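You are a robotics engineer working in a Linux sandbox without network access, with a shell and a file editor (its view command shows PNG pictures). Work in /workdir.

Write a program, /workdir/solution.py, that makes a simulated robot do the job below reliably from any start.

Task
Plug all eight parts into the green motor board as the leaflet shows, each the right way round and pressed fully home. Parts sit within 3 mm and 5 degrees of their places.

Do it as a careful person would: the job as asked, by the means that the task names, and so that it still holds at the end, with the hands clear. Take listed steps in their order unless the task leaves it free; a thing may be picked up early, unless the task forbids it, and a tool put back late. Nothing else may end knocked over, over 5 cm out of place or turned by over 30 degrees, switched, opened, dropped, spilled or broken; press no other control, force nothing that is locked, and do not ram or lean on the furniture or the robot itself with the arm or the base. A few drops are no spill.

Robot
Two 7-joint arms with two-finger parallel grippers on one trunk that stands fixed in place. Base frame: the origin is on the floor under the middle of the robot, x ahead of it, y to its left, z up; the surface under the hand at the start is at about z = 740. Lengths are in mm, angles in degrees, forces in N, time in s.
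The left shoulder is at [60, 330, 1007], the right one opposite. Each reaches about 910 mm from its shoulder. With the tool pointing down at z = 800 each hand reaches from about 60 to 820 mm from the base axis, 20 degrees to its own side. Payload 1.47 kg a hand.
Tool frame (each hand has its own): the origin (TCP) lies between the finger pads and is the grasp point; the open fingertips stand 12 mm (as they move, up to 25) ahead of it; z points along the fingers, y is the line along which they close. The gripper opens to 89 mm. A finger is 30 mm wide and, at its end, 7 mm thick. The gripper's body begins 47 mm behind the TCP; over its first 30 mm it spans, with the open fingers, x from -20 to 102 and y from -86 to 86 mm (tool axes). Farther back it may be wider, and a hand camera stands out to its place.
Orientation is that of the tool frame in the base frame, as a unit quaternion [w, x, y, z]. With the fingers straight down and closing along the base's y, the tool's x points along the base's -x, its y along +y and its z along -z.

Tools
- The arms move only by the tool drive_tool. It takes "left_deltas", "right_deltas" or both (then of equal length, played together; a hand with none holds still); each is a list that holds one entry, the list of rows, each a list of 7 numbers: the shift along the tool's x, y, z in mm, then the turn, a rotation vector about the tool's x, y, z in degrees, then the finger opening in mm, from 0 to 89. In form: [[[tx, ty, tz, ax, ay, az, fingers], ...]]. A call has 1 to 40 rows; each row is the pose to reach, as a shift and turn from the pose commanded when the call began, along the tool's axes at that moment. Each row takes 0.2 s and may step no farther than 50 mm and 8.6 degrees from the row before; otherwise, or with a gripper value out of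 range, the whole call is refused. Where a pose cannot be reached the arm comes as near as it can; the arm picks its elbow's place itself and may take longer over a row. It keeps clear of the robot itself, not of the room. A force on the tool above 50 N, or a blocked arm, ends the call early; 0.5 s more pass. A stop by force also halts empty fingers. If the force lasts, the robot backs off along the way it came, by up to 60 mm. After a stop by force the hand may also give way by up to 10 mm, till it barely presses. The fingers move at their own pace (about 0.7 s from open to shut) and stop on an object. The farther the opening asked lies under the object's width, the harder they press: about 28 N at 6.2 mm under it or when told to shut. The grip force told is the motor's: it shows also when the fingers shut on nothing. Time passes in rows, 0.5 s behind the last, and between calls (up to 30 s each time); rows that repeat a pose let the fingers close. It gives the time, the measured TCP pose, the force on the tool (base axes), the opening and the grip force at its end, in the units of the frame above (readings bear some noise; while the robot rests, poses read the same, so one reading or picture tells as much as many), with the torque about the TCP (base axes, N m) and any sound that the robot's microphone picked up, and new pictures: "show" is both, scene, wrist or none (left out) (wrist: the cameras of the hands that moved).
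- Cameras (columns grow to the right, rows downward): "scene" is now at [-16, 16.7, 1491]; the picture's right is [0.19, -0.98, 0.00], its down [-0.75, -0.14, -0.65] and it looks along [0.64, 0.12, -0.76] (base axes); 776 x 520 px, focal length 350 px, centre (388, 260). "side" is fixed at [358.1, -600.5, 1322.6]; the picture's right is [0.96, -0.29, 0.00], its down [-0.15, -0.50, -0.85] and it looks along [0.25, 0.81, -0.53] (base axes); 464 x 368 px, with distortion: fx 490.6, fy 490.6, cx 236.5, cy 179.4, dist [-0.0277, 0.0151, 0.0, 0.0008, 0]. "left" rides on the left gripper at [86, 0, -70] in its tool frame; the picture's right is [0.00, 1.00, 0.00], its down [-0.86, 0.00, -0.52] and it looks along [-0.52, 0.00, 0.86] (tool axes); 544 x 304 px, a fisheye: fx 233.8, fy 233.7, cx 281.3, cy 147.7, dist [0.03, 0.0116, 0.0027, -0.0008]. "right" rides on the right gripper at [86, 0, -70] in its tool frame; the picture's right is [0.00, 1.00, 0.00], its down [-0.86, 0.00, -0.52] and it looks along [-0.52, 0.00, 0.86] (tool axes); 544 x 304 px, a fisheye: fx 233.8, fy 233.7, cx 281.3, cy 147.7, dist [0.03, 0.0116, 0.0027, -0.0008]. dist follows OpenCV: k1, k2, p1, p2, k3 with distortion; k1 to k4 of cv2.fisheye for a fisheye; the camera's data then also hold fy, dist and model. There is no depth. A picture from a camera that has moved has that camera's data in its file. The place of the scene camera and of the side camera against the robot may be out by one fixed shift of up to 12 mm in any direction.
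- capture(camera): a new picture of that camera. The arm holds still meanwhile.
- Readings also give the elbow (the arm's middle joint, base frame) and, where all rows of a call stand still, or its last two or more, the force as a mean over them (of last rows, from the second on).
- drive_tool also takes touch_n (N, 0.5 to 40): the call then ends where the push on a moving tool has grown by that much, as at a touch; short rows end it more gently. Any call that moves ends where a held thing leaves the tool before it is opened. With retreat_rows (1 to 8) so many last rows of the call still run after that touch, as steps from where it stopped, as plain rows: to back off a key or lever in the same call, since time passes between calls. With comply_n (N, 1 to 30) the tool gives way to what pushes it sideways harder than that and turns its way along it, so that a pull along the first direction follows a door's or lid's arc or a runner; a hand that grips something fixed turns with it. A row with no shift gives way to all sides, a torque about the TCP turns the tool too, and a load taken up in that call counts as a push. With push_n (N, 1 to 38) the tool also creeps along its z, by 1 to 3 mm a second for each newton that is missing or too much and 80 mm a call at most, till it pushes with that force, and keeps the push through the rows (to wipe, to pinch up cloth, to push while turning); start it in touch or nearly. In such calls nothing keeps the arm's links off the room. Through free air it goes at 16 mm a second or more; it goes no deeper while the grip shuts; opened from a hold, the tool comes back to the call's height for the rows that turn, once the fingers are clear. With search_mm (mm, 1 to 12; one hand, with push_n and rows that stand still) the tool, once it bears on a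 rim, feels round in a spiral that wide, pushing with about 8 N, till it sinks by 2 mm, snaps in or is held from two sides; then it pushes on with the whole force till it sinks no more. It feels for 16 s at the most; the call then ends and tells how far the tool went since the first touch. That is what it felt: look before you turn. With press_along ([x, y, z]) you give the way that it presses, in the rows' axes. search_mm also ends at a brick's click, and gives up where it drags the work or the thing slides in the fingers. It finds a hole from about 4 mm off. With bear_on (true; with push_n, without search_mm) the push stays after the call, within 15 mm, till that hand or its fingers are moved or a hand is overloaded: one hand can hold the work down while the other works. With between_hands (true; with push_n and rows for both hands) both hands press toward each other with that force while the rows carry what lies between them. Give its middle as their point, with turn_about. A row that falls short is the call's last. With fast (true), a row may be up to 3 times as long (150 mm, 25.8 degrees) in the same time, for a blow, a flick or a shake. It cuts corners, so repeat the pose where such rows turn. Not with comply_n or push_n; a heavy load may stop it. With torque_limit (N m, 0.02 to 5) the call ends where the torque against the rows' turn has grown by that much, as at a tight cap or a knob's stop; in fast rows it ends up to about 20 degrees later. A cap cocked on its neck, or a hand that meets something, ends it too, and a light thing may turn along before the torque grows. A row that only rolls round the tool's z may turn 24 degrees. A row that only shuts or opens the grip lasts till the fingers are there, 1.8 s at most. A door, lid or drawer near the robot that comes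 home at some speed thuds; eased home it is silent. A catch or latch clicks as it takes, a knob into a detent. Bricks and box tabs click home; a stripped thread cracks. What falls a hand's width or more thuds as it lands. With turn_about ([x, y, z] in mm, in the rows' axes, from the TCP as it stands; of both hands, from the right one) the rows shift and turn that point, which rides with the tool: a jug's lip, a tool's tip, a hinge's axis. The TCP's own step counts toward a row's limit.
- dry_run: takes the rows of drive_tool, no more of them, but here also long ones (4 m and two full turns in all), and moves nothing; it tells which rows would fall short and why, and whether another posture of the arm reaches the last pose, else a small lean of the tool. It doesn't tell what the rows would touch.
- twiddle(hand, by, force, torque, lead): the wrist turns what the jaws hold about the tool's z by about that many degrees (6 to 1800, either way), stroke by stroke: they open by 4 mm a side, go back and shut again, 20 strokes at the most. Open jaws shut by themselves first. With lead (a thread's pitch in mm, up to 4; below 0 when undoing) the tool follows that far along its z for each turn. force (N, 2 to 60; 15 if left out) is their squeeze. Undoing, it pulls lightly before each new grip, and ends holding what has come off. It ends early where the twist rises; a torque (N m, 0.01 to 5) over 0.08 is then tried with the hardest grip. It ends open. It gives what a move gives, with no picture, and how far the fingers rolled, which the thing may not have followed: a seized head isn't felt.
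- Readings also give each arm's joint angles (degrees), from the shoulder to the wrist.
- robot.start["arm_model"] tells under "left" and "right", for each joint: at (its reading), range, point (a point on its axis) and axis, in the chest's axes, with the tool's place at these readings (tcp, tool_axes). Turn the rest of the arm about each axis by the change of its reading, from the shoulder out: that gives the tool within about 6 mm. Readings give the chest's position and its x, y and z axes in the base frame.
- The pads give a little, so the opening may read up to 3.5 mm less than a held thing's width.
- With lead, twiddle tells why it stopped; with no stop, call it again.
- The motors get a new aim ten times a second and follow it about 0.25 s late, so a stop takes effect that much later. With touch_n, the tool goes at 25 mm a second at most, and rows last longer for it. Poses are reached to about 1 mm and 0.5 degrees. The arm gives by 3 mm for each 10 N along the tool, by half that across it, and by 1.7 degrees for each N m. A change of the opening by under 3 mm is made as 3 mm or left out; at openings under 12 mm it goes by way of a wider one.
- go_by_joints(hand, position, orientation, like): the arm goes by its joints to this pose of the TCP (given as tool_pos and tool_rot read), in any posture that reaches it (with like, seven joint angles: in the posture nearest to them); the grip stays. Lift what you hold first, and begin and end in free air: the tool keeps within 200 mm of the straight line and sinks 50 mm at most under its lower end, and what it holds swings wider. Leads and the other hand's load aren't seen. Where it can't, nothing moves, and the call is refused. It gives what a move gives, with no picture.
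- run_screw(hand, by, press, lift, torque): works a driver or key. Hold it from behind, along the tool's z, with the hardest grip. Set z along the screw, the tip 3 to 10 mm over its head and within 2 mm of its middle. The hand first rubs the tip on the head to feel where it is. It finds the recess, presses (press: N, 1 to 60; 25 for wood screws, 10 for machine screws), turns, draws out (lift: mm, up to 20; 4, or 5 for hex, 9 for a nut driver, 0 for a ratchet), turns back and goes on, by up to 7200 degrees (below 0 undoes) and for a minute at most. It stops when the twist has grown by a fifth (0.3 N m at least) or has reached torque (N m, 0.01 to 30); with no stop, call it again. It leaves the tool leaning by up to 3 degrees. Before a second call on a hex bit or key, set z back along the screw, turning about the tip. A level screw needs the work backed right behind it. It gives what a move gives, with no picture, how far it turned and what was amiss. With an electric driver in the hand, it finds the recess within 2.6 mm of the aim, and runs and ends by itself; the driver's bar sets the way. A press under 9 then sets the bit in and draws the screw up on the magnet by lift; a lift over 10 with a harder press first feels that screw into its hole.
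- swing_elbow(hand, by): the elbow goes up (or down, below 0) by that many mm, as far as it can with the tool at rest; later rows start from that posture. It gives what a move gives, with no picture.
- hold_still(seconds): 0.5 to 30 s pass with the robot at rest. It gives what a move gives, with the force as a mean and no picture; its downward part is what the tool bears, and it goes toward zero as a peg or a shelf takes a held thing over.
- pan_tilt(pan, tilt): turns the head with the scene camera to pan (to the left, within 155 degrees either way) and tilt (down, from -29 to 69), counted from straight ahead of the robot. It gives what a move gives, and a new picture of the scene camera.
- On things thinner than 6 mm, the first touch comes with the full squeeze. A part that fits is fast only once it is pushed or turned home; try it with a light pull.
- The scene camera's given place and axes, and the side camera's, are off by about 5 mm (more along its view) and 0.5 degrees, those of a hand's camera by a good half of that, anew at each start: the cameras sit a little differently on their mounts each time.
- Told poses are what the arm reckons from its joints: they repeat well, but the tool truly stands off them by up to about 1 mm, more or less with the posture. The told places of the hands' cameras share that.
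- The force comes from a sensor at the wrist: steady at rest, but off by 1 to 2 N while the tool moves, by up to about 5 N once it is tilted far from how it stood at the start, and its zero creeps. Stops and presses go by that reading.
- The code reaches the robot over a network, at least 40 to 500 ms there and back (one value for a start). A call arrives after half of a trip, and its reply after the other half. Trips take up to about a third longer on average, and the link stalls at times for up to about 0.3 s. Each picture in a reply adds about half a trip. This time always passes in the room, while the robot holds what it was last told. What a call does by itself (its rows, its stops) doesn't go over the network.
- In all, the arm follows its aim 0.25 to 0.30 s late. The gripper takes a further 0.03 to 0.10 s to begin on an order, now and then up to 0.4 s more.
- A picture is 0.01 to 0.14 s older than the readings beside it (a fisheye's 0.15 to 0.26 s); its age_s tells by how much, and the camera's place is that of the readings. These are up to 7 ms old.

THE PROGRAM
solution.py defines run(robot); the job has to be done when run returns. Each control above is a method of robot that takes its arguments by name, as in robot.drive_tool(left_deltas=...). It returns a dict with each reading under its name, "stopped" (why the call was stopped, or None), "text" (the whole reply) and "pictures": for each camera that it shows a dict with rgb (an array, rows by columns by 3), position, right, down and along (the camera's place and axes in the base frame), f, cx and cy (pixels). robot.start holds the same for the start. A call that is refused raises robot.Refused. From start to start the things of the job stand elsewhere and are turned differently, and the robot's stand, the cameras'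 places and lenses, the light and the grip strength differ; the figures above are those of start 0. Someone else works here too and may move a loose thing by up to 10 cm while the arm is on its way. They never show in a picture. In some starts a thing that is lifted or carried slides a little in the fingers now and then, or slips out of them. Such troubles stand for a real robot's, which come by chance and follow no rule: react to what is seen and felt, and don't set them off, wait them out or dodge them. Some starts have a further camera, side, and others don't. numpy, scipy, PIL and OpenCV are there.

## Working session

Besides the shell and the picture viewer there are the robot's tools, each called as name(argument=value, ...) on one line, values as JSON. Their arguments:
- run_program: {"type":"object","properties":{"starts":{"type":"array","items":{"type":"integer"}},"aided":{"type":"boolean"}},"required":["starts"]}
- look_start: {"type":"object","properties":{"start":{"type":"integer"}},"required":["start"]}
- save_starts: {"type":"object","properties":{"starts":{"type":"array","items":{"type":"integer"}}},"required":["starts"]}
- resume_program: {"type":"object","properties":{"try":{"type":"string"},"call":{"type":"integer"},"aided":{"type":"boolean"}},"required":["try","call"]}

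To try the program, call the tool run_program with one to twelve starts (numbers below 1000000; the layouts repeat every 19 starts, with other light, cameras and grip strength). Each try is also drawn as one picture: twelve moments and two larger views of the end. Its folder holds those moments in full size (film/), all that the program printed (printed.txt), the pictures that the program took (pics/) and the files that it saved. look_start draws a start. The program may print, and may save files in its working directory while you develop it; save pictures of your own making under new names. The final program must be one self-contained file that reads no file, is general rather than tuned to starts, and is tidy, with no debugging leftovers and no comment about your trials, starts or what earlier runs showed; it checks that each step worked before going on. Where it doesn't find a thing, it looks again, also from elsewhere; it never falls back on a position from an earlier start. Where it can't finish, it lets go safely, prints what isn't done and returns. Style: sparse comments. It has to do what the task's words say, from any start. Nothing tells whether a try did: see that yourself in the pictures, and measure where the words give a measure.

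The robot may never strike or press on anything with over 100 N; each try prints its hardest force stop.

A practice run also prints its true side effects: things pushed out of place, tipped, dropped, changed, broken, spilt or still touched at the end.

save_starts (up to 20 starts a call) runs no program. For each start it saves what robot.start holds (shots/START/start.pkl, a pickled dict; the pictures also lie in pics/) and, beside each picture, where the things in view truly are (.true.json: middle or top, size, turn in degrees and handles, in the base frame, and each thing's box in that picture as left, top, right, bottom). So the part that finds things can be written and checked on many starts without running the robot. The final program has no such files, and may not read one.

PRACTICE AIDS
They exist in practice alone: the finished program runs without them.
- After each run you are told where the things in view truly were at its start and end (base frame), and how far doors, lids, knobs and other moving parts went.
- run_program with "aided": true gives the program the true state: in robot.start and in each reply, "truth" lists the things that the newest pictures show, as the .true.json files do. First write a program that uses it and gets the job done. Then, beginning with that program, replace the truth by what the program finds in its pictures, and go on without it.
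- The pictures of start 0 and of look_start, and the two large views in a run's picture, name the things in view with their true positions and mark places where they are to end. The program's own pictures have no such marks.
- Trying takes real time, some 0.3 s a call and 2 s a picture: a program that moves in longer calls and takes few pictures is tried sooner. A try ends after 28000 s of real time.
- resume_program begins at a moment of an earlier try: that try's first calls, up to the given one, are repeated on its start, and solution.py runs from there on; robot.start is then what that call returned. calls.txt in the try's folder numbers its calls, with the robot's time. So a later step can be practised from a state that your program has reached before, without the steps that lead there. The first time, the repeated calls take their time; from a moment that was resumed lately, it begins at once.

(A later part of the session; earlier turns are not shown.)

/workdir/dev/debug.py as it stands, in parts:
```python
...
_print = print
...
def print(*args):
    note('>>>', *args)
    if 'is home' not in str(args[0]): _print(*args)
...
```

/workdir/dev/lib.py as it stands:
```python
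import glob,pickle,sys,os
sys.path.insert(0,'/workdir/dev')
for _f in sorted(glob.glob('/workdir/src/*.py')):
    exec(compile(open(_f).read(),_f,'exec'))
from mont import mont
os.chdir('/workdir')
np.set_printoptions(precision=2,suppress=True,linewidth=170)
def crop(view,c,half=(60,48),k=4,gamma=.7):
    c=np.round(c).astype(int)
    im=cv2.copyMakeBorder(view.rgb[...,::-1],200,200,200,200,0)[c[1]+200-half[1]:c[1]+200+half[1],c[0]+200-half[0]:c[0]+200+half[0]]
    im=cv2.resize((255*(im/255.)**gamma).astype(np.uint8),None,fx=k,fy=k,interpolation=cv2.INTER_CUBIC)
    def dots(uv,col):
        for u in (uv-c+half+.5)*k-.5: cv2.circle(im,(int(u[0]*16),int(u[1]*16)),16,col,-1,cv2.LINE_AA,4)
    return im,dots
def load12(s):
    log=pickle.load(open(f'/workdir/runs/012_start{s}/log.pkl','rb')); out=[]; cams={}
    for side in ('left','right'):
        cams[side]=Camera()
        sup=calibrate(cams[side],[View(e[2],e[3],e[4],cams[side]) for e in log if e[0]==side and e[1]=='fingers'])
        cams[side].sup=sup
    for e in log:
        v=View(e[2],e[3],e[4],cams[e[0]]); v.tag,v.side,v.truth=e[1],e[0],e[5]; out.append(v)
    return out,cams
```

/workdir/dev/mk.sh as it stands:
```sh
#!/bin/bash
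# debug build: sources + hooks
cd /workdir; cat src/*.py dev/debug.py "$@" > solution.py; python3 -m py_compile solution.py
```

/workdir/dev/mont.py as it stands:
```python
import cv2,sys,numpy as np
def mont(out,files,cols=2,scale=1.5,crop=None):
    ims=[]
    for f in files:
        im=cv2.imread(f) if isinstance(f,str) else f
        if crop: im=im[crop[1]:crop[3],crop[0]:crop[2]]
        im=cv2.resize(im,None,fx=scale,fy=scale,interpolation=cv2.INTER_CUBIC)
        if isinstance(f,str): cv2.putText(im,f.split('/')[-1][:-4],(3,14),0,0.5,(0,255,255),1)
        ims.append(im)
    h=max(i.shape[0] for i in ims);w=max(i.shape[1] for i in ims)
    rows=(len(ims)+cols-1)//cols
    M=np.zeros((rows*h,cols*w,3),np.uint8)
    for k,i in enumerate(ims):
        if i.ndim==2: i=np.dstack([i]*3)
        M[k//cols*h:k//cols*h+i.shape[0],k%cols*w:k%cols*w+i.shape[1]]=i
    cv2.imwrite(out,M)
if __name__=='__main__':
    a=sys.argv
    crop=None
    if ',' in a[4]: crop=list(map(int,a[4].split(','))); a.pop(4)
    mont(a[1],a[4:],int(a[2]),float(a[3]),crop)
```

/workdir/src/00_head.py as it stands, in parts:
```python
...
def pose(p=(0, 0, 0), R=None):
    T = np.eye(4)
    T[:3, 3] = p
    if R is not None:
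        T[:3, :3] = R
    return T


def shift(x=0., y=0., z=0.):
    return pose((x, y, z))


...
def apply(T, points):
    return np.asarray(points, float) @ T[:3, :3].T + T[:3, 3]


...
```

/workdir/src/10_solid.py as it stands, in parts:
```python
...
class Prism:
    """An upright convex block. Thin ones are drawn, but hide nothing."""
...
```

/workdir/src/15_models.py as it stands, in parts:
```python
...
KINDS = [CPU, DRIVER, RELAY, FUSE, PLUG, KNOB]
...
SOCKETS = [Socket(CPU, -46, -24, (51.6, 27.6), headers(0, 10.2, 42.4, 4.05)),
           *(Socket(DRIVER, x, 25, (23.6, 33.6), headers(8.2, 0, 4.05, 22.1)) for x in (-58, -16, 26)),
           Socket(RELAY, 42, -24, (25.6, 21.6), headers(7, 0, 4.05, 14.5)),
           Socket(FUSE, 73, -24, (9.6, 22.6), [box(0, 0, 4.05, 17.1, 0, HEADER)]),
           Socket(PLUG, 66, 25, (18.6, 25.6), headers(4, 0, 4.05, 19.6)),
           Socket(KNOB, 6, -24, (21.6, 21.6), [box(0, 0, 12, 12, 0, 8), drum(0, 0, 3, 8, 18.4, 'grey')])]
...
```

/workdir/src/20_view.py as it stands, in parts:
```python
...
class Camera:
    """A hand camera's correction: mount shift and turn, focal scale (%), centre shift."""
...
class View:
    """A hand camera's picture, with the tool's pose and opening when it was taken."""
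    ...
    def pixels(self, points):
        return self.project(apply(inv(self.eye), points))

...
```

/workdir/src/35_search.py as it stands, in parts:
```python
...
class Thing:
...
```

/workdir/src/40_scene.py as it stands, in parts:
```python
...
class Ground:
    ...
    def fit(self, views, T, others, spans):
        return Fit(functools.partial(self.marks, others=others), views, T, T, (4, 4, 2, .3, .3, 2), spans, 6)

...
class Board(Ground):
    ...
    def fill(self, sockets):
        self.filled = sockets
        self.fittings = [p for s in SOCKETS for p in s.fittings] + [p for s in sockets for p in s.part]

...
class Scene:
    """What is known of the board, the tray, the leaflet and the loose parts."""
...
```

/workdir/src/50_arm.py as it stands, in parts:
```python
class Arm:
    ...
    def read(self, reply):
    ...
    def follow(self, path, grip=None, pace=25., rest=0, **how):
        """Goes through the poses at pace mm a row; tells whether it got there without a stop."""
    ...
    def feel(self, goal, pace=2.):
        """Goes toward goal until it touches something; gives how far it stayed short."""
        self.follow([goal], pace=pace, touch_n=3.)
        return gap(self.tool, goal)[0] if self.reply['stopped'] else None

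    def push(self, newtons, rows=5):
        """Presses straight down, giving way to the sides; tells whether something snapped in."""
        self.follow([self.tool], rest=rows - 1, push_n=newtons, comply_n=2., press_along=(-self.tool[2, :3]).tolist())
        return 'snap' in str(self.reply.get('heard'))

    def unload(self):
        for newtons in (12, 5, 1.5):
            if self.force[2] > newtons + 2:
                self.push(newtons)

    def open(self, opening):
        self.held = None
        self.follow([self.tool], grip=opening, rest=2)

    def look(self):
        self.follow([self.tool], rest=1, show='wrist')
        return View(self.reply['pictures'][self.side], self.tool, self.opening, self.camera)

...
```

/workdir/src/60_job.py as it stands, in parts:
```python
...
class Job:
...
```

```bash
cd /workdir && grep -v -E 'jump|true-in|hold|push|unload' runs/016_start8/notes.txt | cut -c1-170 | tail -52; echo; head -c 7500 runs/016_start14/notes.txt | grep -v -E 'jump' | cut -c1-170
```

```text
273  80 pick [-0.2 -0.2 -0.   0.4  0.2  0.2] 1.00 0.47
276  80 grasp 21.80 22.00 None [ 0.3 -0.1  0.6  0.4 -0.1 -0.1]
289  85 pass [ 0.5 -0.8  0.2  0.2 -0.2  2.1] 0.81 267
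292  85 grasp 14.80 14.70 None [-0.1 -0.1  0.1  0.4 -0.3  0.3]
299  86 STOP stopped in row 8 (left hand): the held thing left the tool; the commanded pose is now the measured one
299  86 SOUND heard: thud
299  86 >>> Trying again: the terminal plug slipped out.
307  89 examine left terminal plug None
309  90 >>> The board has been moved.
326  98 >>> Trying again: the board was not found.
337 102 examine left terminal plug ([491.4 -11.2 752.2] 73.88 0.34)
337 102 plans ((-inf left insert) (-inf left set_down) (-inf right insert) (-inf right set_down))
337 102 >>> Trying again: there is no grip for the terminal plug.
350 106 examine left terminal plug ([491.5 -11.1 752.4] 72.71 0.33)
350 106 plans ((-inf left insert) (-inf left set_down) (-inf right insert) (-inf right set_down))
350 106 >>> Trying again: there is no grip for the terminal plug.
363 110 examine left terminal plug ([491.6 -11.  752.4] 71.80 0.34)
363 110 plans ((-inf left insert) (-inf left set_down) (-inf right insert) (-inf right set_down))
363 110 >>> Trying again: there is no grip for the terminal plug.
380 114 examine left terminal plug ([491.6 -11.3 752. ] 72.87 0.34)
380 114 plans ((-inf left insert) (-inf left set_down) (-inf right insert) (-inf right set_down))
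380 114 >>> Trying again: there is no grip for the terminal plug.
393 118 examine left terminal plug ([491.7 -11.1 752.3] 28.58 0.35)
393 118 plans ((0.75 left insert) (1.04 left set_down) (-inf right insert) (1.00 right set_down))
395 119 pick [ 0.2  0.5 -0.1  0.2  0.3 -0.5] 0.98 0.38
399 119 grasp 14.80 16.10 None [ 0.4  1.2 -0.2  0.2 -0.   0. ]
413 123 examine left terminal plug ([409.4  -4.6 747.4] 89.99 0.99)
413 123 plans ((-inf left insert) (-0.10 left set_down) (0.28 left pass_over) (-inf right insert) (-0.10 right set_down) (1.32 right pass_over))
422 126 examine right terminal plug ([408.9  -5.  746.8] 89.85 0.97)
422 126 plans ((-inf right insert) (-0.10 right set_down) (1.32 right pass_over))
424 127 pick [ 0.5 -0.4  0.5  0.   0.1 -0.2] 1.00 0.60
427 127 grasp 21.80 22.00 None [-0.4  0.3 -0.1  0.1 -0.3  0.1]
440 132 pass [-0.2  0.4  0.3  0.3 -0.7 -3.4] 0.92 304
444 132 grasp 14.80 15.20 None [-0.4  0.3 -0.5 -0.3 -0.   0.1]
458 136 touch -0.89 0.90
460 136 SOUND heard: snap
461 136 >>> seat terminal plug True 20 28.20
472 139 misfit terminal plug [-0.3  0.4  0.5 -2.  -1.7  0.5] 1.08
472 139 >>> 7: the terminal plug is home.
472 139 plans ((1.81 left insert) (1.01 left set_down) (0.91 right insert) (1.01 right set_down))
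478 142 examine left speed knob ([552.7 -53.2 760.7] 0.09 0.66)
478 142 plans ((1.81 left insert) (1.01 left set_down))
480 143 pick [-0.1  0.  -0.2  0.1  0.   2.8] 0.89 0.46
484 143 grasp 18.00 17.60 None [0.2 0.1 0.8 0.  0.  0.2]
494 147 touch -4.50 3.62
500 149 touch 4.66 3.16
505 151 touch 0.63 0.30
512 151 STOP stopped in row 3 (left hand): the force on the tool passed its limit at 50 N (the readings are from after the stop); the commanded pose is now the measured o
512 151 SOUND heard: snap
513 151 >>> seat speed knob True 38 28.00
525 154 misfit speed knob [ 0.   0.3  0.9  1.7 -0.5 -1.4] 0.93
525 154 >>> 8: the speed knob is home.

 35  12 examine left processor module ([ 541.1 -137.2  763.1] 0.13 0.85)
 35  12 plans ((3.39 left insert) (1.14 left set_down) (3.51 right insert) (1.13 right set_down))
 43  15 examine right processor module ([ 543.5 -137.5  765.6] 0.16 0.89)
 43  15 plans ((3.51 right insert) (1.06 right set_down))
 46  16 pick [ 0.5  0.1 -0.1  0.2 -0.6 -0.3] 0.86 0.78
 49  16 grasp 11.90 11.80 None [ 0.3  0.5  1.2 -0.3 -0.1  0.2]
 50  17     true-in-hand [0.  2.7 1.5] tilt 0 1
 50  17 hold [-0.2 -0.5] 0.85 152 free [-0.2 -0.4 -0.4 -0.1  1.  -0.1] 0.73 11.80
 54  18     true-in-hand [ 0.4 -2.4  2.3] tilt 1 1
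 54  18 hold [-0.2 -0.2] 0.82 161 free [-0.2 -0.3 -1.   0.1  1.4  0.2] 0.92 11.80
 56  19     true-in-hand [ 0.8 -2.2  2.1] tilt 1 0
 56  19 hold [-0.2 -0.3] 0.77 152 free [-0.2 -0.2 -1.8  0.1  1.7  0.3] 0.94 11.80
 60  20     true-in-hand [ 0.7 -2.   2.2] tilt 1 0
 60  20 hold [-0.2 -0.4] 0.83 149 free [-0.2 -0.4 -1.6  0.   1.7  0.1] 0.90 11.80
 60  20 touch 1.43 0.10
 61  20 push 15 3.20 [-5.9 -4.6 13.4]
 62  20 push 20 4.10 [-3.7 -3.4 18.2]
 63  20 push 24 5.00 [-1.7 -2.5 21.4]
 64  20 push 28 5.70 [-2.1 -1.9 26.1]
 65  20 push 32 6.00 [-1.6 -1.7 30.6]
 66  20 push 35 6.10 [-0.2 -0.9 33.5]
 67  20 push 38 6.40 [-1.3 -1.  36.9]
 68  20 push 38 6.50 [-0.4 -0.7 37.8]
 68  20 >>> seat processor module False 38 27.70
 71  20 unload 5.30 [2.7 1.8 2.1]
 77  20 press 3.77 -0.56 [-2.5 -1.  32.2]
 87  23 misfit processor module [-0.5 -1.1  0.4  5.5  0.3  0.1] 0.88
 91  23 press 0.64 -1.38 [-3.6 -2.4 32.7]
101  26 misfit processor module [-0.2 -1.1  1.   6.4 -1.2 -0.1] 0.89
106  26 press 0.38 -1.21 [-4.3 -1.3 37.9]
116  29 misfit processor module [-0.2 -1.2  1.5  5.1 -1.  -0. ] 0.92
121  29 press 1.29 -0.87 [-5.6 -3.6 37.2]
131  32 misfit processor module [-0.4 -1.   0.5  5.7 -0.7 -0.1] 0.91
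139  35 examine left processor module ([657.4  33.3 773.1] 7.28 1.02)
139  35 plans ((3.12 left insert) (0.79 left set_down) (-inf right insert) (0.31 right set_down))
142  36 pick [-0.1  0.2 -0.3  0.5 -0.5 -0.3] 0.85 0.70
145  36 grasp 11.90 11.80 None [ 0.1 -0.1  0.1  0.2 -0.1 -0.3]
146  37     true-in-hand [-0.5 -0.3 -0.1] tilt 7 6
146  37 hold [-0.3  0.3] 0.65 123 free [-0.3 -0.  -2.7 -0.   2.5 -0.1] 0.72 11.80
149  38     true-in-hand [-2.8  0.7  4.3] tilt 13 0
149  38 hold [1.3 0.8] 0.61 106 free [  0.7   0.2   5.2   0.  -13.6   0.1] 0.84 11.80
149  38 >>> Trying again: the board is not where it was.
160  41 examine left processor module ([421.3  40.7 750.9] 0.10 0.82)
160  41 plans ((3.47 left insert) (1.12 left set_down) (3.60 right insert) (1.16 right set_down))
168  44 examine right processor module ([424.1  41.1 753.9] 0.23 0.80)
168  44 plans ((3.60 right insert) (1.16 right set_down))
170  45 pick [-0.3 -0.2 -0.5  1.3 -0.5  0.2] 0.98 0.78
174  45 grasp 11.90 11.80 None [ 0.  -0.9  1.2 -0.  -0.1 -0.3]
175  46     true-in-hand [-1.5 -2.   1.5] tilt 0 2
175  46 hold [-0. -0.] 0.82 160 free [-0.1  0.1 -0.3 -0.1  0.5 -0.2] 0.80 11.80
178  47     true-in-hand [ 0.4 -1.7  3.2] tilt 2 1
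178  47 hold [ 0.1 -0. ] 0.84 166 free [ 0.1 -0.1 -0.6  0.1 -1.1  0.3] 0.86 11.80
180  48     true-in-hand [-0.3 -2.   2.9] tilt 2 0
180  48 hold [0. 0.] 0.82 160 free [-0.  -0.  -0.2  0.1 -0.6  0.3] 0.83 11.80
182  49     true-in-hand [-0.6 -1.8  2.4] tilt 1 1
182  49 hold [0.  0.1] 0.81 158 free [-0.   0.   0.1  0.1 -0.8  0.2] 0.79 11.80
186  50     true-in-hand [ 0.  -1.9  2.4] tilt 1 0
186  50 hold [0.  0.1] 0.74 145 free [-0.  -0.   0.5  0.1 -1.   0.2] 0.79 11.80
186  50 touch 0.92 0.28
187  50 push 15 3.30 [-2.2 -4.  12.3]
188  50 push 20 4.30 [-2.4 -3.2 18. ]
189  50 push 24 5.00 [-3.2 -4.1 22.1]
190  50 push 28 5.50 [-0.7 -1.9 26.2]
191  50 push 32 5.90 [-1.  -2.5 30.6]
192  50 push 35 6.40 [-1.8 -1.7 34.3]
193  50 push 38 6.70 [-0.6 -0.9 36.6]
194  50 push 38 6.90 [ 1.   0.3 37.3]
194  50 >>> seat processor module False 38 28.40
197  50 unload 5.80 [-0.5  1.1  2.9]
203  50 press 4.57 1.25 [-0.8 -1.5 34.9]
213  53 misfit processor module [ 0.8 -1.   4.3  0.7  2.9 -0.3] 0.83
217  53 press 3.38 1.55 [-1.9 -1.4 33.8]
227  56 misfit processor module [ 0.8 -0.9  3.8  2.6  4.3  0.1] 0.91
232  56 press 2.17 -0.57 [-3.5 -4.6 39.9]
242  59 misfit processor module [ 0.6 -0.8  2.4  2.1  3.1 -0.3] 0.84
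247  59 press 1.66 0.03 [-4.3 -3.6 38.5]
257  62 misfit processor module [ 0.5 -0.7  2.3  2.7  3.1  0.2] 0.92
265  65 examine left processor module ([549.4  24.6 773.6] 1.17 1.02)
265  65 plans ((3.46 left insert) (1.00 left set_down) (3.59 right insert) (1.00 right set_down))
273  68 examine right processor module ([551.9  24.7 776.4] 0.59 0.79)
273  68 plans ((3.60 right insert) (1.00 right set_down))
275  69 pick [-0.   0.4  0.2 -0.2  0.2  0.2] 0.79 0.86
279  69 grasp 11.90 12.60 None [ 0.7  0.2 -0.2  0.5 -0.1  0.4]
280  70     true-in-hand [-0.7 -3.   2.6] tilt 5 1
280  70 hold [-0.3 -0.3] 0.74 143 free [-0.3 -0.5 -2.   0.1  1.2  0.1] 0.76 12.60
283  71     true-in-hand [-1.8 -2.4  4.7] tilt 10 0
283  71 hold [0.9 0.3] 0.54 105 free [ 0.2  0.2  1.  -0.1 -6.8 -0.2] 0.80 11.80
283  71 >>> Trying again: the board is not where it was.
296  74 examine left processor module ([426.  -66.7 732.5] 58.66 0.34)
296  74 plans ((-inf left insert) (-0.10 left set_down) (0.66 left pass_over) (-inf right insert) (-0.10 right set_down) (0.73 right pass_over))
304  77 examine right processor module ([420.8 -78.4 753.7] 0.43 0.84)
304  77 plans ((3.37 right insert) (1.16 right set_down))
306  78 pick [ 0.   0.  -0.3  0.7 -0.6 -0.4] 0.96 0.77
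309  78 grasp 11.90 11.80 None [-0.4 -0.2 -0.2  0.2 -0.3  0.1]
310  79     true-in-hand [-2.3 -1.7  1.5] tilt 0 1
310  79 hold [-0.6 -0.1] 0.71 130 free [-0.5 -0.   0.4 -0.1  0.9 -0.2] 0.76 11.80
313  80     true-in-hand [-1.  -1.8  2.2] tilt 2 1
313  80 hold [-0.3 -0.2] 0.78 147 free [-0.4 -0.2 -0.   0.1 -0.8  0.1] 0.81 11.80
315  81     true-in-hand [-1.7 -1.7  2.7] tilt 1 0
315  81 hold [-0.3 -0.2] 0.76 142 free [-0.4 -0.1  0.9 -0.1 -1.6 -0.1] 0.77 11.80
317  82     true-in-hand [-1.8 -2.   1.9] tilt 1 1
317  82 hold [-0.3  0.2] 0.72 134 free [-0.5  0.1 -0.8 -0.1  1.4  0. ] 0.74 11.80
320  83     true-in-hand [-1.9 -2.   2.6] tilt 1 0
320  83 hold [-0.4 -0.1] 0.77 145 free [-0.5 -0.   0.4 -0.   0.1 -0. ] 0.77 11.80
320  83 touch 1.68 0.47
321  83 push 15 2.50 [-3.6 -4.6 13.8]
322  83 push 20 3.00 [-2.5 -3.2 18.8]
323  83 push 24 3.50 [-2.4 -3.5 23. ]
324  83 push 28 4.20 [-0.8 -3.6 26.8]
325  83 push 32 4.80 [-0.9 -2.  31. ]
326  83 push 35 5.10 [-0.1 -1.4 33.7]
327  83 push 38 5.60 [ 0.1 -0.7 36. ]
328  83 SOUND heard: snap
328  83 push 38 7.70 [ 2.3  1.  34.6]
329  83 >>> seat processo
```

```bash
cd /workdir && cat >> dev/lib.py <<'EOF'
KIND={k.name:k for k in KINDS}
def load(run):
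    d=pickle.load(open(f'/workdir/runs/{run}/log.pkl','rb')); cams={}
    for s,(e,w) in d['cams'].items(): cams[s]=Camera(e); cams[s].white=w
    class L(dict):
        def __missing__(self,n):
            e=d['log'][n-1]
            v=View(dict(e['data'],rgb=cv2.imdecode(e['data']['rgb'],1)),e['tool'],e['opening'],cams[e['side']])
            v.e=e; v.truth=e['truth']; v.side=e['side']; self[n]=v; return v
    l=L(); l.n=len(d['log']); l.cams=cams; l.leaflet=d['leaflet']; l.log=d['log']
    return l
def scene_of(l,n):
    e=l[n].e; sc=Scene(); sc.board.pose,sc.tray.pose=e['board'],e['tray']; sc.board.fill([SOCKETS[i] for i in e['filled']])
    sc.loose=[Thing(KIND[k],T) for k,T in e['loose']]
    if l.leaflet is not None: sc.leaflet=Prism(l.leaflet,0,1200,None)
    return sc
def truth(v,name): return [(t['centre'],t.get('turn'),t.get('tilt')) for t in v.truth or [] if t['name']==name]
EOF
export OMP_NUM_THREADS=1 OPENBLAS_NUM_THREADS=1
cat > /tmp/t.py <<'EOF'
exec(open('/workdir/dev/lib.py').read())
l=load('016_start14'); ims=[]
for n in (19,20,21,22,23,32):
    v=l[n]; c=apply(v.e['board']@SOCKETS[0].pose,(0,0,8))
    im,dots=crop(v,v.pixels(c),(70,52),4,.55); ims.append(im); print(n,truth(v,'processor module'),truth(v,'motor board'))
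cv2.imwrite('v/a.png',np.vstack([np.hstack(ims[:3]),np.hstack(ims[3:])]))
for n in (35,36,37,38,39,40,48,66,70,71,72,80): print(n,truth(l[n],'processor module'),truth(l[n],'motor board'))
EOF
python3 /tmp/t.py
```

```text
19 [([653.0, 38.0, 787.0], None, 1)] [([613.0, 69.0, 759.0], None, 0)]
20 [([654.0, 38.0, 778.0], None, 1)] [([613.0, 69.0, 759.0], None, 0)]
21 [([655.0, 38.0, 772.0], None, 7)] [([613.0, 69.0, 759.0], None, 0)]
22 [([655.0, 38.0, 772.0], None, 7)] [([613.0, 69.0, 759.0], None, 0)]
23 [([655.0, 38.0, 772.0], None, 7)] [([613.0, 69.0, 759.0], None, 0)]
32 [([655.0, 38.0, 772.0], None, 7)] [([613.0, 69.0, 759.0], None, 0)]
35 [([655.0, 38.0, 772.0], None, 7)] [([613.0, 69.0, 759.0], None, 0)]
36 [([655.0, 38.0, 772.0], None, 7)] [([613.0, 69.0, 759.0], None, 0)]
37 [([655.0, 38.0, 772.0], None, 7)] [([613.0, 69.0, 759.0], None, 0)]
38 [([656.0, 35.0, 806.0], None, 13)] [([617.0, 64.0, 781.0], None, 12)]
39 [([424.0, 45.0, 750.0], None, 0)] [([527.0, 77.0, 759.0], None, 0)]
40 [([424.0, 45.0, 750.0], None, 0)] [([527.0, 77.0, 759.0], None, 0)]
48 [([549.0, 30.0, 805.0], None, 2)] [([527.0, 77.0, 759.0], None, 0)]
66 [([550.0, 30.0, 773.0], None, 5)] [([527.0, 77.0, 759.0], None, 0)]
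70 [([549.0, 30.0, 773.0], None, 5)] [([526.0, 76.0, 759.0], None, 0)]
71 [([549.0, 29.0, 804.0], None, 10)] [([528.0, 73.0, 778.0], None, 11)]
72 [([422.0, -75.0, 750.0], None, 0)] [([505.0, 44.0, 759.0], None, 0)]
80 [([550.0, 29.0, 805.0], None, 2)] [([505.0, 44.0, 759.0], None, 0)]
```

View /workdir/v/a.png

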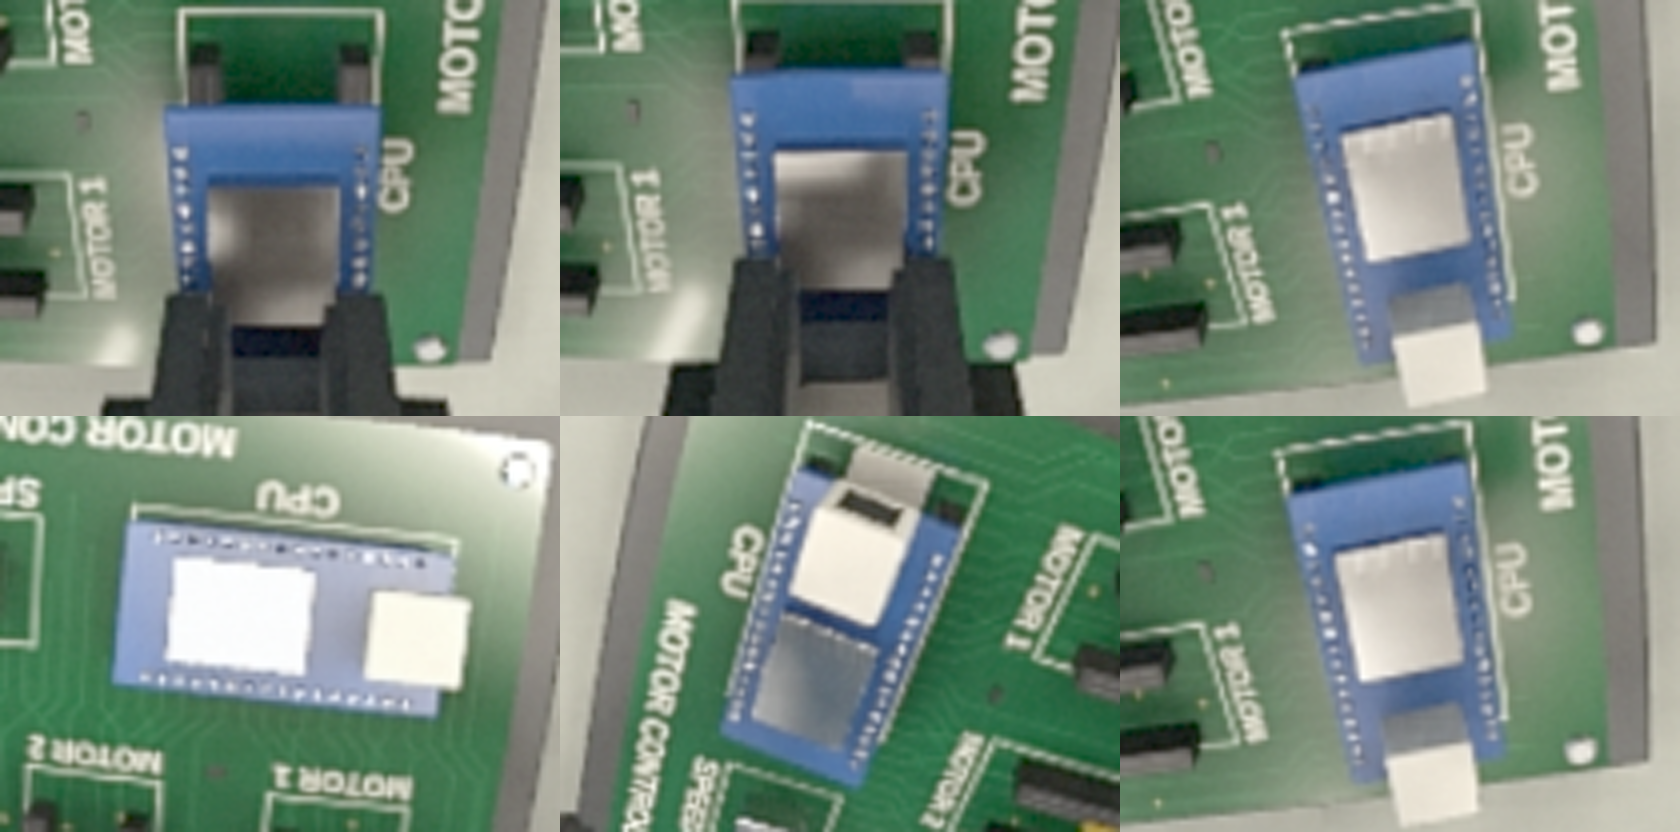

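```bash
cd /workdir && cat > /tmp/extra.py <<'EOF'

def run(robot):
    job = Job(robot); arm = job.arms[1]; NAME='processor module'
    arm.grip = 0
    z0 = arm.tool[:3, 3].copy()
    def tell(tag):
        _print(tag, arm.tool[:3, 3] - z0, arm.force, np.array(arm.reply[arm.side+'_moment'])*100, arm.reply.get('heard'), arm.opening, arm.reply['stopped'])
    def truth():
        arm.look(); _print([(t['centre'], t['tilt']) for t in arm.reply['truth'] if t['name'] in (NAME, 'motor board')])
    tell('start'); truth()
    depth = 0
    for n in range(16):
        d = 1.5; depth += d
        arm.follow([shift(*(.1 * arm.force[:2]), -d) @ arm.tool], pace=.6); tell(depth)
        if n in (2, 5): truth()
        if arm.reply.get('heard') or arm.force[2] > 45: break
    truth()
    for n in range(6):
        if arm.force[2] < 3: break
        d = min(5, .28 * arm.force[2])
        arm.follow([shift(*(.1 * arm.force[:2]), d) @ arm.tool], pace=2); tell('un')
    arm.open(arm.opening+8); tell('open'); truth()
    arm.follow([arm.tool @ shift(z=-25)], pace=8); tell('up'); truth()
EOF
dev/mk.sh /tmp/extra.py
```

```text
(no output)
```

resume_program(try="016_start14", call=60, aided=true)

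```text
start 14: the program ran to its end; ended at 186 s after 30 calls; force stops 0; side effects: none; picture: runs/017_start14/film.png
truly, at the start (base frame, mm): motor board middle [613.0, 69.0, 759.0], turned 115.0 degrees; processor module middle [541.0, -143.0, 762.0], turned -89.0 degrees; motor driver middle [647.0, -129.0, 763.0], turned -89.0 degrees; motor driver middle [648.0, -184.0, 763.0], turned -89.0 degrees; motor driver middle [648.0, -239.0, 763.0], turned -89.0 degrees; relay middle [594.0, -130.0, 767.0], turned -89.0 degrees; fuse middle [586.0, -166.0, 754.0], turned 164.0 degrees; terminal plug middle [595.0, -240.0, 762.0], turned -89.0 degrees; speed knob middle [542.0, -227.0, 760.0], turned -89.0 degrees; module board middle [590.0, -185.0, 749.0], turned -89.0 degrees; controller leaflet middle [854.0, 55.0, 873.0], turned -94.0 degrees
truly, at the end (base frame, mm): motor board middle [613.0, 69.0, 759.0], turned 115.0 degrees; processor module middle [654.0, 38.0, 775.0], turned 116.0 degrees; motor driver middle [647.0, -129.0, 763.0], turned -89.0 degrees; motor driver middle [648.0, -184.0, 763.0], turned -89.0 degrees; motor driver middle [648.0, -239.0, 763.0], turned -89.0 degrees; relay middle [594.0, -130.0, 767.0], turned -89.0 degrees; fuse middle [586.0, -166.0, 754.0], turned 164.0 degrees; terminal plug middle [595.0, -240.0, 762.0], turned -89.0 degrees; speed knob middle [542.0, -227.0, 760.0], turned -89.0 degrees; controller leaflet middle [854.0, 55.0, 873.0], turned -94.0 degrees; module board middle [590.0, -185.0, 749.0], turned -89.0 degrees
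start [0. 0. 0.] [ 0.  -0.2 -0.1] [-2.  4.  1.] None 11.8 None
[([613.0, 69.0, 759.0], 0), ([654.0, 38.0, 778.0], 1)]
1.5 [-0.1  0.2 -0.2] [-0.3  0.   1.4] [-2.  3.  1.] None 11.8 None
3.0 [ 0.   0.3 -0.6] [-0.7 -0.6  3.3] [-1. 10.  2.] None 11.8 None
4.5 [ 0.   0.4 -0.9] [-1.3 -1.2  4.8] [ 0. 13.  3.] None 11.8 None
[([613.0, 69.0, 759.0], 0), ([654.0, 38.0, 777.0], 1)]
6.0 [-0.2  0.3 -1.3] [-2.  -1.5  5.9] [-2. 15.  4.] None 11.8 None
7.5 [-0.1  0.3 -1.8] [-3.3 -2.5  8.4] [-1. 20.  4.] None 11.8 None
9.0 [ 0.2  0.1 -2.4] [-3.4 -3.   9.3] [-2. 20.  6.] None 11.8 None
[([613.0, 69.0, 759.0], 0), ([654.0, 38.0, 776.0], 2)]
10.5 [ 0.4 -0.3 -3.1] [-2.  -1.8  9.5] [-2. 17.  4.] None 11.8 None
12.0 [ 0.4 -0.4 -3.3] [-3.3 -2.8 12. ] [-1. 23.  6.] None 11.8 None
13.5 [ 0.3 -0.5 -3.5] [-3.3 -1.7 13.1] [ 2. 20.  3.] None 11.8 None
15.0 [ 0.1 -0.5 -3.8] [-1.4 -1.8 14.3] [ 7. 20.  2.] None 11.8 None
16.5 [ 0.1 -0.6 -4.1] [-2.5 -2.5 17. ] [ 6. 27.  2.] None 11.8 None
18.0 [ 0.2 -0.6 -4.2] [-3.1 -3.  18.3] [ 5. 30.  2.] None 11.8 None
19.5 [ 0.2 -0.6 -4.3] [-3.9 -3.3 19.6] [ 3. 31.  2.] None 11.8 None
21.0 [ 0.  -0.8 -4.4] [-2.1 -2.  20. ] [10. 28.  4.] None 11.8 None
22.5 [ 0.  -1.  -4.9] [-3.6 -3.  22.5] [17. 33.  5.] None 11.8 None
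24.0 [ 0.1 -1.1 -5.2] [-4.6 -3.3 24.4] [15. 36.  2.] None 11.8 None
[([613.0, 69.0, 759.0], 0), ([654.0, 38.0, 775.0], 5)]
un [-0.1 -1.2 -5.3] [ 1.5  0.2 17. ] [26. 19.  1.] None 11.8 None
un [-0.1 -1.1 -5.2] [ 2.3  1.5 10.7] [27.  5. -8.] None 11.8 None
un [-0.2 -1.1 -5.2] [4.3 2.8 6.5] [27. -4. -9.] None 11.8 None
un [-0.2 -1.  -5.1] [4.6 2.1 4.3] [18. -6. -9.] None 11.8 None
un [-0.1 -0.9 -5. ] [3.1 1.6 3.6] [14. -1. -8.] None 11.8 None
un [-0.1 -0.9 -5. ] [3.8 2.1 2.2] [14. -2. -8.] None 11.8 None
open [ 0.  -0.9 -4.9] [0.2 0.4 0.1] [-5.  3.  0.] None 20.0 None
[([613.0, 69.0, 759.0], 0), ([654.0, 38.0, 775.0], 5)]
up [-1.8 -2.3 18.2] [ 0.3 -0.1 -0.2] [3. 4. 0.] None 20.0 None
[([613.0, 69.0, 759.0], 0), ([654.0, 38.0, 775.0], 5)]
```

```bash
cd /workdir && cat > /tmp/extra.py <<'EOF'

def run(robot):
    job = Job(robot); arm = job.arms[0]; NAME='relay'
    arm.grip = 0
    z0 = arm.tool[:3, 3].copy(); T0 = arm.tool.copy()
    def tell(tag):
        _print(tag, arm.tool[:3, 3] - z0, arm.force, np.array(arm.reply[arm.side+'_moment'])*100, arm.reply.get('heard'), arm.opening, arm.reply['stopped'])
    def truth():
        arm.look(); _print([(t['centre'], t['tilt']) for t in arm.reply['truth'] if t['name'] in (NAME, 'motor board')])
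    tell('start'); truth()
    arm.push(12); tell(12); truth()
    arm.unload(); tell('un'); truth()
    arm.open(arm.opening+8); tell('open'); truth()
    arm.follow([T0 @ shift(z=-25)], pace=8); tell('up'); truth()
    arm.follow([T0 @ shift(z=-25)], grip=0, rest=4); tell('shut')
    arm.feel(T0, 1.5); tell('touch'); truth()
    for n in (8, 14, 20, 24, 28, 32, 36, 38):
        s = arm.push(n); tell(n)
        if n in (8, 20): truth()
        if s: break
    truth(); arm.unload(); tell('un')
    arm.follow([T0 @ shift(z=-25)], pace=8); tell('up'); truth()
EOF
dev/mk.sh /tmp/extra.py
```

```text
(no output)
```

resume_program(try="016_start17", call=229, aided=true)

```text
start 17: the program ran to its end; ended at 522 s after 24 calls; force stops 1, the hardest at 58 N; side effects: none; picture: runs/018_start17/film.png
truly, at the start (base frame, mm): motor board middle [543.0, 213.0, 759.0], turned -15.0 degrees; processor module middle [547.0, -37.0, 762.0], turned -90.0 degrees; motor driver middle [653.0, -25.0, 763.0], turned -90.0 degrees; motor driver middle [653.0, -80.0, 763.0], turned -90.0 degrees; motor driver middle [653.0, -135.0, 763.0], turned -90.0 degrees; relay middle [600.0, -25.0, 767.0], turned -90.0 degrees; fuse middle [600.0, -80.0, 762.0], turned -90.0 degrees; terminal plug middle [600.0, -135.0, 762.0], turned -90.0 degrees; speed knob middle [542.0, -107.0, 760.0], turned 17.0 degrees; module board middle [595.0, -80.0, 749.0], turned -90.0 degrees
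truly, at the end (base frame, mm): motor board middle [543.0, 213.0, 759.0], turned -15.0 degrees; processor module middle [492.0, 202.0, 770.0], turned -15.0 degrees; motor driver middle [493.0, 252.0, 771.0], turned -15.0 degrees; motor driver middle [534.0, 241.0, 771.0], turned -15.0 degrees; motor driver middle [574.0, 231.0, 771.0], turned -15.0 degrees; relay middle [577.0, 179.0, 776.0], turned -15.0 degrees; fuse middle [600.0, -80.0, 762.0], turned -90.0 degrees; terminal plug middle [600.0, -135.0, 762.0], turned -90.0 degrees; speed knob middle [542.0, -107.0, 760.0], turned 17.0 degrees; module board middle [595.0, -80.0, 749.0], turned -90.0 degrees; controller leaflet middle [872.0, 172.0, 873.0], turned -88.0 degrees
start [0. 0. 0.] [-1.1  0.   0.4] [ 2. -8.  2.] None 18.0 None
[([543.0, 213.0, 759.0], 0), ([577.0, 179.0, 782.0], 0)]
12 [ 0.1 -0.5 -1.9] [-1.8  1.   8.8] [  8. -13.   3.] None 18.0 None
[([543.0, 213.0, 759.0], 0), ([577.0, 179.0, 780.0], 0)]
un [ 0.1 -0.4 -1.9] [ 0.1 -0.9  3.3] [ -2. -24.   0.] None 18.0 None
[([543.0, 213.0, 759.0], 0), ([577.0, 179.0, 780.0], 0)]
open [-1.   0.4 -4. ] [-0.5  0.1  0.6] [-1. -7.  1.] None 26.0 None
[([543.0, 213.0, 759.0], 0), ([577.0, 181.0, 780.0], 6)]
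up [ 0.4 -0.3 24.9] [-0.9  0.2  0.2] [ -3. -14.   1.] None 26.0 None
[([543.0, 213.0, 759.0], 0), ([577.0, 181.0, 780.0], 6)]
shut [-0.2 -0.2 25.7] [-0.4  0.1  0.1] [-1. -6.  1.] None 0.0 None
touch [ 0.2 -0.2  9.6] [-0.8 -0.4  1. ] [  4. -12.   1.] None 0.0 stopped in row 13 (left hand): the force on the tool changed by as much as was asked; the commanded pose now lies on the row's line, as far along as the tool got
[([543.0, 213.0, 759.0], 0), ([577.0, 181.0, 780.0], 6)]
8 [ 0.1 -1.4  9.3] [-1.6 -0.6  6.5] [-6. -2.  1.] None 0.0 None
[([543.0, 213.0, 759.0], 0), ([577.0, 180.0, 780.0], 3)]
14 [-0.4 -2.8  8.5] [-2.  -1.6 11.9] [-4. -6.  2.] None 0.0 None
20 [-0.4 -3.1  5.8] [-1.4 -1.3 16.8] [-7. -2.  4.] snap 0.0 None
[([543.0, 213.0, 759.0], 0), ([577.0, 179.0, 776.0], 1)]
[([543.0, 213.0, 759.0], 0), ([577.0, 179.0, 776.0], 1)]
un [-2.2 -1.5  5.7] [ 0.  -0.5  2.9] [ -8. -20.   1.] None 0.0 None
up [-0.6  0.3 24.7] [-0.9  0.   0.3] [  0. -13.   1.] None 0.0 None
[([543.0, 213.0, 759.0], 0), ([577.0, 179.0, 776.0], 1)]
```

```bash
cd /workdir && cat > /tmp/extra.py <<'EOF'

def run(robot):
    job = Job(robot); arm = job.arms[0]; NAME='processor module'
    arm.grip = 0
    z0 = arm.tool[:3, 3].copy(); T0 = arm.tool.copy()
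    def tell(tag):
        _print(tag, arm.tool[:3, 3] - z0, arm.force, np.array(arm.reply[arm.side+'_moment'])*100, arm.reply.get('heard'), arm.opening, (arm.reply['stopped'] or '')[:60])
    def truth():
        arm.look(); _print([(t['centre'], t['tilt']) for t in arm.reply['truth'] if t['name'] in (NAME, 'motor board')])
    tell('start'); truth()
    for n in (12, 18, 22, 25): arm.push(n); tell(n)
    truth()
    arm.unload(); tell('un'); truth()
    arm.open(arm.opening+8); tell('open'); truth()
    arm.follow([T0 @ shift(z=-28)], pace=8); tell('up'); truth()
    arm.follow([T0 @ shift(z=-28)], grip=18, rest=4); tell('shut')
    arm.feel(T0, 1.5); tell('touch'); truth()
    for n in (8, 14, 20, 24, 28, 32, 35, 38):
        s = arm.push(n); tell(n)
        if n in (8, 20): truth()
        if s: break
    truth(); arm.unload(); tell('un')
    arm.follow([T0 @ shift(z=-25)], pace=8); tell('up'); truth()
EOF
dev/mk.sh /tmp/extra.py
```

```text
(no output)
```

resume_program(try="013_start0", call=65, aided=true)

```text
start 0: the program ran to its end; ended at 189 s after 31 calls; force stops 0; side effects: none; picture: runs/019_start0/film.png
truly, at the start (base frame, mm): motor board middle [634.0, 141.0, 759.0], turned -137.0 degrees; processor module middle [547.0, -37.0, 762.0], turned -90.0 degrees; motor driver middle [653.0, -25.0, 763.0], turned -90.0 degrees; motor driver middle [653.0, -80.0, 763.0], turned -90.0 degrees; motor driver middle [653.0, -135.0, 763.0], turned -90.0 degrees; relay middle [585.0, -45.0, 761.0], turned 102.0 degrees; fuse middle [622.0, -31.0, 754.0], turned 21.0 degrees; terminal plug middle [600.0, -135.0, 762.0], turned -90.0 degrees; speed knob middle [547.0, -122.0, 760.0], turned -90.0 degrees; module board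 middle [595.0, -80.0, 749.0], turned -90.0 degrees
truly, at the end (base frame, mm): motor board middle [633.0, 142.0, 759.0], turned -137.0 degrees; processor module middle [650.0, 191.0, 770.0], turned -137.0 degrees; motor driver middle [653.0, -25.0, 763.0], turned -90.0 degrees; motor driver middle [653.0, -80.0, 763.0], turned -90.0 degrees; motor driver middle [653.0, -135.0, 763.0], turned -90.0 degrees; relay middle [585.0, -45.0, 761.0], turned 102.0 degrees; fuse middle [622.0, -31.0, 754.0], turned 21.0 degrees; terminal plug middle [600.0, -135.0, 762.0], turned -90.0 degrees; speed knob middle [547.0, -122.0, 760.0], turned -90.0 degrees; controller leaflet middle [883.0, 220.0, 873.0], turned -90.0 degrees; module board middle [595.0, -80.0, 749.0], turned -90.0 degrees
start [0. 0. 0.] [-0.2  0.4  0.4] [-5. -5.  1.] None 23.9 
[([634.0, 141.0, 759.0], 0), ([652.0, 190.0, 777.0], 0)]
12 [ 0.3  0.7 -2. ] [-2.2  1.  10.9] [0. 4. 1.] None 23.9 
18 [ 0.1  0.7 -2.3] [-2.4  0.7 17. ] [ 7.  0. -3.] None 23.9 
22 [-0.1  0.7 -2.5] [-2.5  1.6 21.3] [ 8. -1.  5.] None 23.9 
25 [-0.4  0.4 -3.2] [-1.7  0.5 23.7] [11. -1.  4.] None 23.9 
[([634.0, 141.0, 759.0], 0), ([652.0, 190.0, 774.0], 1)]
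un [-0.1  0.7 -3.1] [ 3.2 -0.8  1. ] [ -3. -15.   3.] None 23.9 
[([634.0, 141.0, 759.0], 0), ([652.0, 190.0, 774.0], 0)]
open [-2.3  1.2 -5.4] [0.3 0.  0.1] [1. 2. 0.] None 32.0 
[([634.0, 141.0, 759.0], 0), ([652.0, 190.0, 774.0], 0)]
up [ 0.  -0.4 28. ] [0.1 0.3 0. ] [-5.  0.  0.] None 32.0 
[([634.0, 141.0, 759.0], 0), ([652.0, 190.0, 774.0], 0)]
shut [ 0.4 -0.2 28.2] [ 0.2  0.2 -0.2] [-2.  1.  0.] None 18.0 
touch [ 0.4 -0.5  0.2] [0.1 0.3 1.8] [-5. -2. -1.] None 18.0 
[([634.0, 141.0, 759.0], 0), ([652.0, 190.0, 774.0], 0)]
8 [ 0.6 -0.8 -0.2] [-1.4  0.2  7.8] [-5.  3.  1.] None 18.0 
[([634.0, 141.0, 759.0], 0), ([652.0, 190.0, 774.0], 0)]
14 [ 0.4 -0.8 -0.3] [-0.6  0.2 12.6] [-4.  4.  1.] None 18.0 
20 [-0.1  0.  -0.6] [ 0.9  0.5 16.5] [4. 1. 0.] None 15.1 
[([634.0, 141.0, 759.0], 0), ([652.0, 190.0, 774.0], 0)]
24 [-0.2  0.  -0.8] [-1.   1.3 22.9] [ 6.  5. -1.] None 15.1 
28 [-0.4  0.1 -1.1] [-2.1  1.  27.6] [5. 8. 1.] None 15.1 
32 [-0.3 -0.1 -4.4] [-0.9  0.  30. ] [-1. 18. 18.] snap 15.1 
[([634.0, 141.0, 759.0], 0), ([652.0, 190.0, 770.0], 0)]
un [-0.1 -0.1 -4. ] [ 2.7 -0.2  2.2] [ 2. -9.  3.] None 15.1 
up [-1.  0. 15.] [ 0.1  0.  -0.2] [ 0. -1.  0.] None 18.0 stopped in row 3 (left hand): the held thing left the tool; 
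[([633.0, 142.0, 759.0], 0), ([650.0, 191.0, 770.0], 0)]
```

```bash
cd /workdir && tail -c +7500 runs/016_start14/notes.txt | grep -v -E 'jump|true-in|hold|unload' | awk '!/push/ || ($1>500 && $1<680)' | cut -c1-150 | tail -62
```

```text
498 131 touch 1.77 0.44
501 131 push 24 2.10 [-3.4  1.1 22.9]
502 131 push 28 4.60 [-2.1  1.4 24.7]
503 131 SOUND heard: snap
503 131 push 32 7.40 [-2.4  0.8 29.1]
504 131 >>> seat relay True 32 28.10
515 134 misfit relay [ 0.1  0.1  0.2 -0.2  0.4  0.6] 1.34
515 134 >>> 5: the relay is home.
515 134 plans ((-inf left insert) (-1.33 left set_down) (-0.53 left pass_over) (-inf right insert) (-1.23 right set_down) (-0.54 right pass_over))
521 137 examine left fuse ([ 588.7 -166.6  753.9] 88.32 0.86)
521 137 plans ((-inf left insert) (-1.33 left set_down) (-0.53 left pass_over))
523 138 pick [ 0.2 -0.   0.4  0.1  0.4  0.6] 0.83 0.53
527 138 grasp 18.40 18.90 None [ 0.4 -0.1 -2.4  0.1 -0.1  0. ]
540 143 pass [ 0.9 -2.9 -1.2  0.4  3.6  0.8] 0.83 235
543 143 grasp 18.40 18.90 None [ 0.3 -0.2  0.   0.2  0.4  0.1]
557 147 touch 0.21 1.27
563 149 touch 2.21 1.39
569 151 touch -1.21 0.32
570 151 push 15 2.30 [-2.1 -3.7 12.3]
571 151 push 20 3.50 [-1.5 -1.1 16.6]
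572 151 push 24 5.80 [ 0.2  1.7 19.2]
573 151 push 28 9.20 [ 0.3  2.7 23.1]
574 151 push 32 10.60 [-2.  -0.5 31.7]
574 151 >>> seat fuse False 32 28.40
584 151 press 0.26 -14.65 [ -8.6 -10.2  34.4]
595 154 misfit fuse [ 0.5 -0.1  6.9  0.9 11.9  3.3] -0.89
603 157 examine left fuse ([560.3 153.3 741.6] 88.39 0.79)
603 157 plans ((-inf left insert) (-0.10 left set_down) (0.34 left pass_over) (-inf right insert) (-0.10 right set_down) (0.35 right pass_over))
611 160 examine right fuse ([562.4 154.2 745.7] 88.31 0.84)
611 160 plans ((-inf right insert) (-0.10 right set_down) (0.34 right pass_over))
613 161 pick [-0.6  0.4  0.2  0.1  0.  -1.1] 0.83 0.66
617 161 grasp 18.40 18.90 None [ 0.5 -0.3 -1.6  0.  -0.2 -0.2]
631 166 pass [ 0.1  2.8  1.  -0.8 -3.5 -0.5] 0.79 190
634 166 grasp 18.40 18.90 None [-0.2 -0.4  0.1 -0.3 -0.2 -0.1]
649 170 touch 0.77 0.28
650 170 push 15 1.70 [-7.5  2.9 18. ]
651 170 push 20 1.80 [-3.3  0.4 18.3]
652 170 SOUND heard: snap
652 170 push 24 6.40 [-0.7 -0.3 16.9]
653 170 >>> seat fuse True 24 27.60
664 173 misfit fuse [-0.2 -0.3 -0.2  0.1 -1.  -1. ] 1.00
664 173 >>> 6: the fuse is home.
664 173 plans ((0.89 left insert) (1.02 left set_down) (1.92 right insert) (1.17 right set_down))
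672 176 examine right terminal plug ([ 597.5 -240.4  767.8] 0.26 0.91)
672 176 plans ((1.92 right insert) (1.17 right set_down))
674 177 pick [-0.1 -0.  -0.2  0.  -0.3  0.1] 0.95 0.56
678 177 grasp 14.80 14.80 None [-0.4 -0.8  0.4  0.   0.2 -0.3]
688 181 touch 0.16 0.08
692 181 SOUND heard: snap
693 181 >>> seat terminal plug True 28 27.80
705 184 misfit terminal plug [-0.1 -0.4 -0.1 -0.1 -0.7 -0.2] 0.50
705 184 >>> 7: the terminal plug is home.
705 184 plans ((1.15 left insert) (0.84 left set_down) (1.77 right insert) (0.97 right set_down))
711 187 examine right speed knob ([ 544.4 -228.2  763.3] 0.12 0.63)
711 187 plans ((1.70 right insert) (0.97 right set_down))
713 188 pick [ 0.5  0.5 -0.2  0.1 -0.1  0.8] 0.90 0.48
716 188 grasp 18.00 17.80 None [ 0.2 -0.2  0.  -0.2 -0.1  0.2]
726 192 touch 1.76 0.41
728 192 SOUND heard: snap
729 192 >>> seat speed knob True 20 28.50
740 195 misfit speed knob [ 0.2  0.1  0.7  1.6 -1.6 -3.3] 0.94
740 195 >>> 8: the speed knob is home.
```

```bash
cd /workdir && export OMP_NUM_THREADS=1 OPENBLAS_NUM_THREADS=1
cat > /tmp/t.py <<'EOF'
exec(open('/workdir/dev/lib.py').read())
ims=[]
for run,ns in (('016_start8',(88,90,91,94,100,101)),('016_start17',(88,90,91))):
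    l=load(run)
    for n in ns:
        v=l[n]; im=v.rgb[...,::-1].copy(); sc=scene_of(l,n)
        f=sc.board.fit([v],sc.board.pose,[],(6,4,3,2,1.5))
        for u in v.pixels(apply(sc.board.pose,sc.board.shape.at)): cv2.circle(im,tuple(np.int32(u).tolist()),1,(0,0,255),-1)
        cv2.putText(im,f'{run} {n} {v.side} {f.count}/{f.sought}',(10,20),0,.5,(255,0,0),1)
        ims.append(im); print(n,truth(v,'terminal plug'),truth(v,'motor board'),sc.board.pose[:3,3])
cv2.imwrite('v/a.png',np.vstack([np.hstack(ims[i:i+3]) for i in (0,3,6)]))
EOF
python3 /tmp/t.py
```

```text
88 [([489.0, -14.0, 752.0], None, 74)] [([598.0, 236.0, 759.0], None, 0)] [597.98 235.76 757.84]
90 [([489.0, -14.0, 752.0], None, 74)] [([598.0, 236.0, 759.0], None, 0)] [598.08 235.82 757.29]
91 [([489.0, -14.0, 752.0], None, 74)] [([598.0, 236.0, 759.0], None, 0)] [598.08 235.82 757.29]
94 [([489.0, -14.0, 752.0], None, 74)] [([598.0, 236.0, 759.0], None, 0)] [598.08 235.82 757.29]
100 [([489.0, -14.0, 752.0], None, 74)] [([598.0, 236.0, 759.0], None, 0)] [598.08 235.82 757.29]
101 [([489.0, -14.0, 752.0], None, 74)] [([598.0, 236.0, 759.0], None, 0)] [598.08 235.82 757.29]
88 [([590.0, 108.0, 751.0], None, 90)] [([543.0, 213.0, 759.0], None, 0)] [542.82 212.39 757.92]
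90 [([590.0, 108.0, 751.0], None, 90)] [([543.0, 213.0, 759.0], None, 0)] [542.46 212.06 757.79]
91 [([590.0, 108.0, 751.0], None, 90)] [([543.0, 213.0, 759.0], None, 0)] [542.46 212.06 757.79]
```

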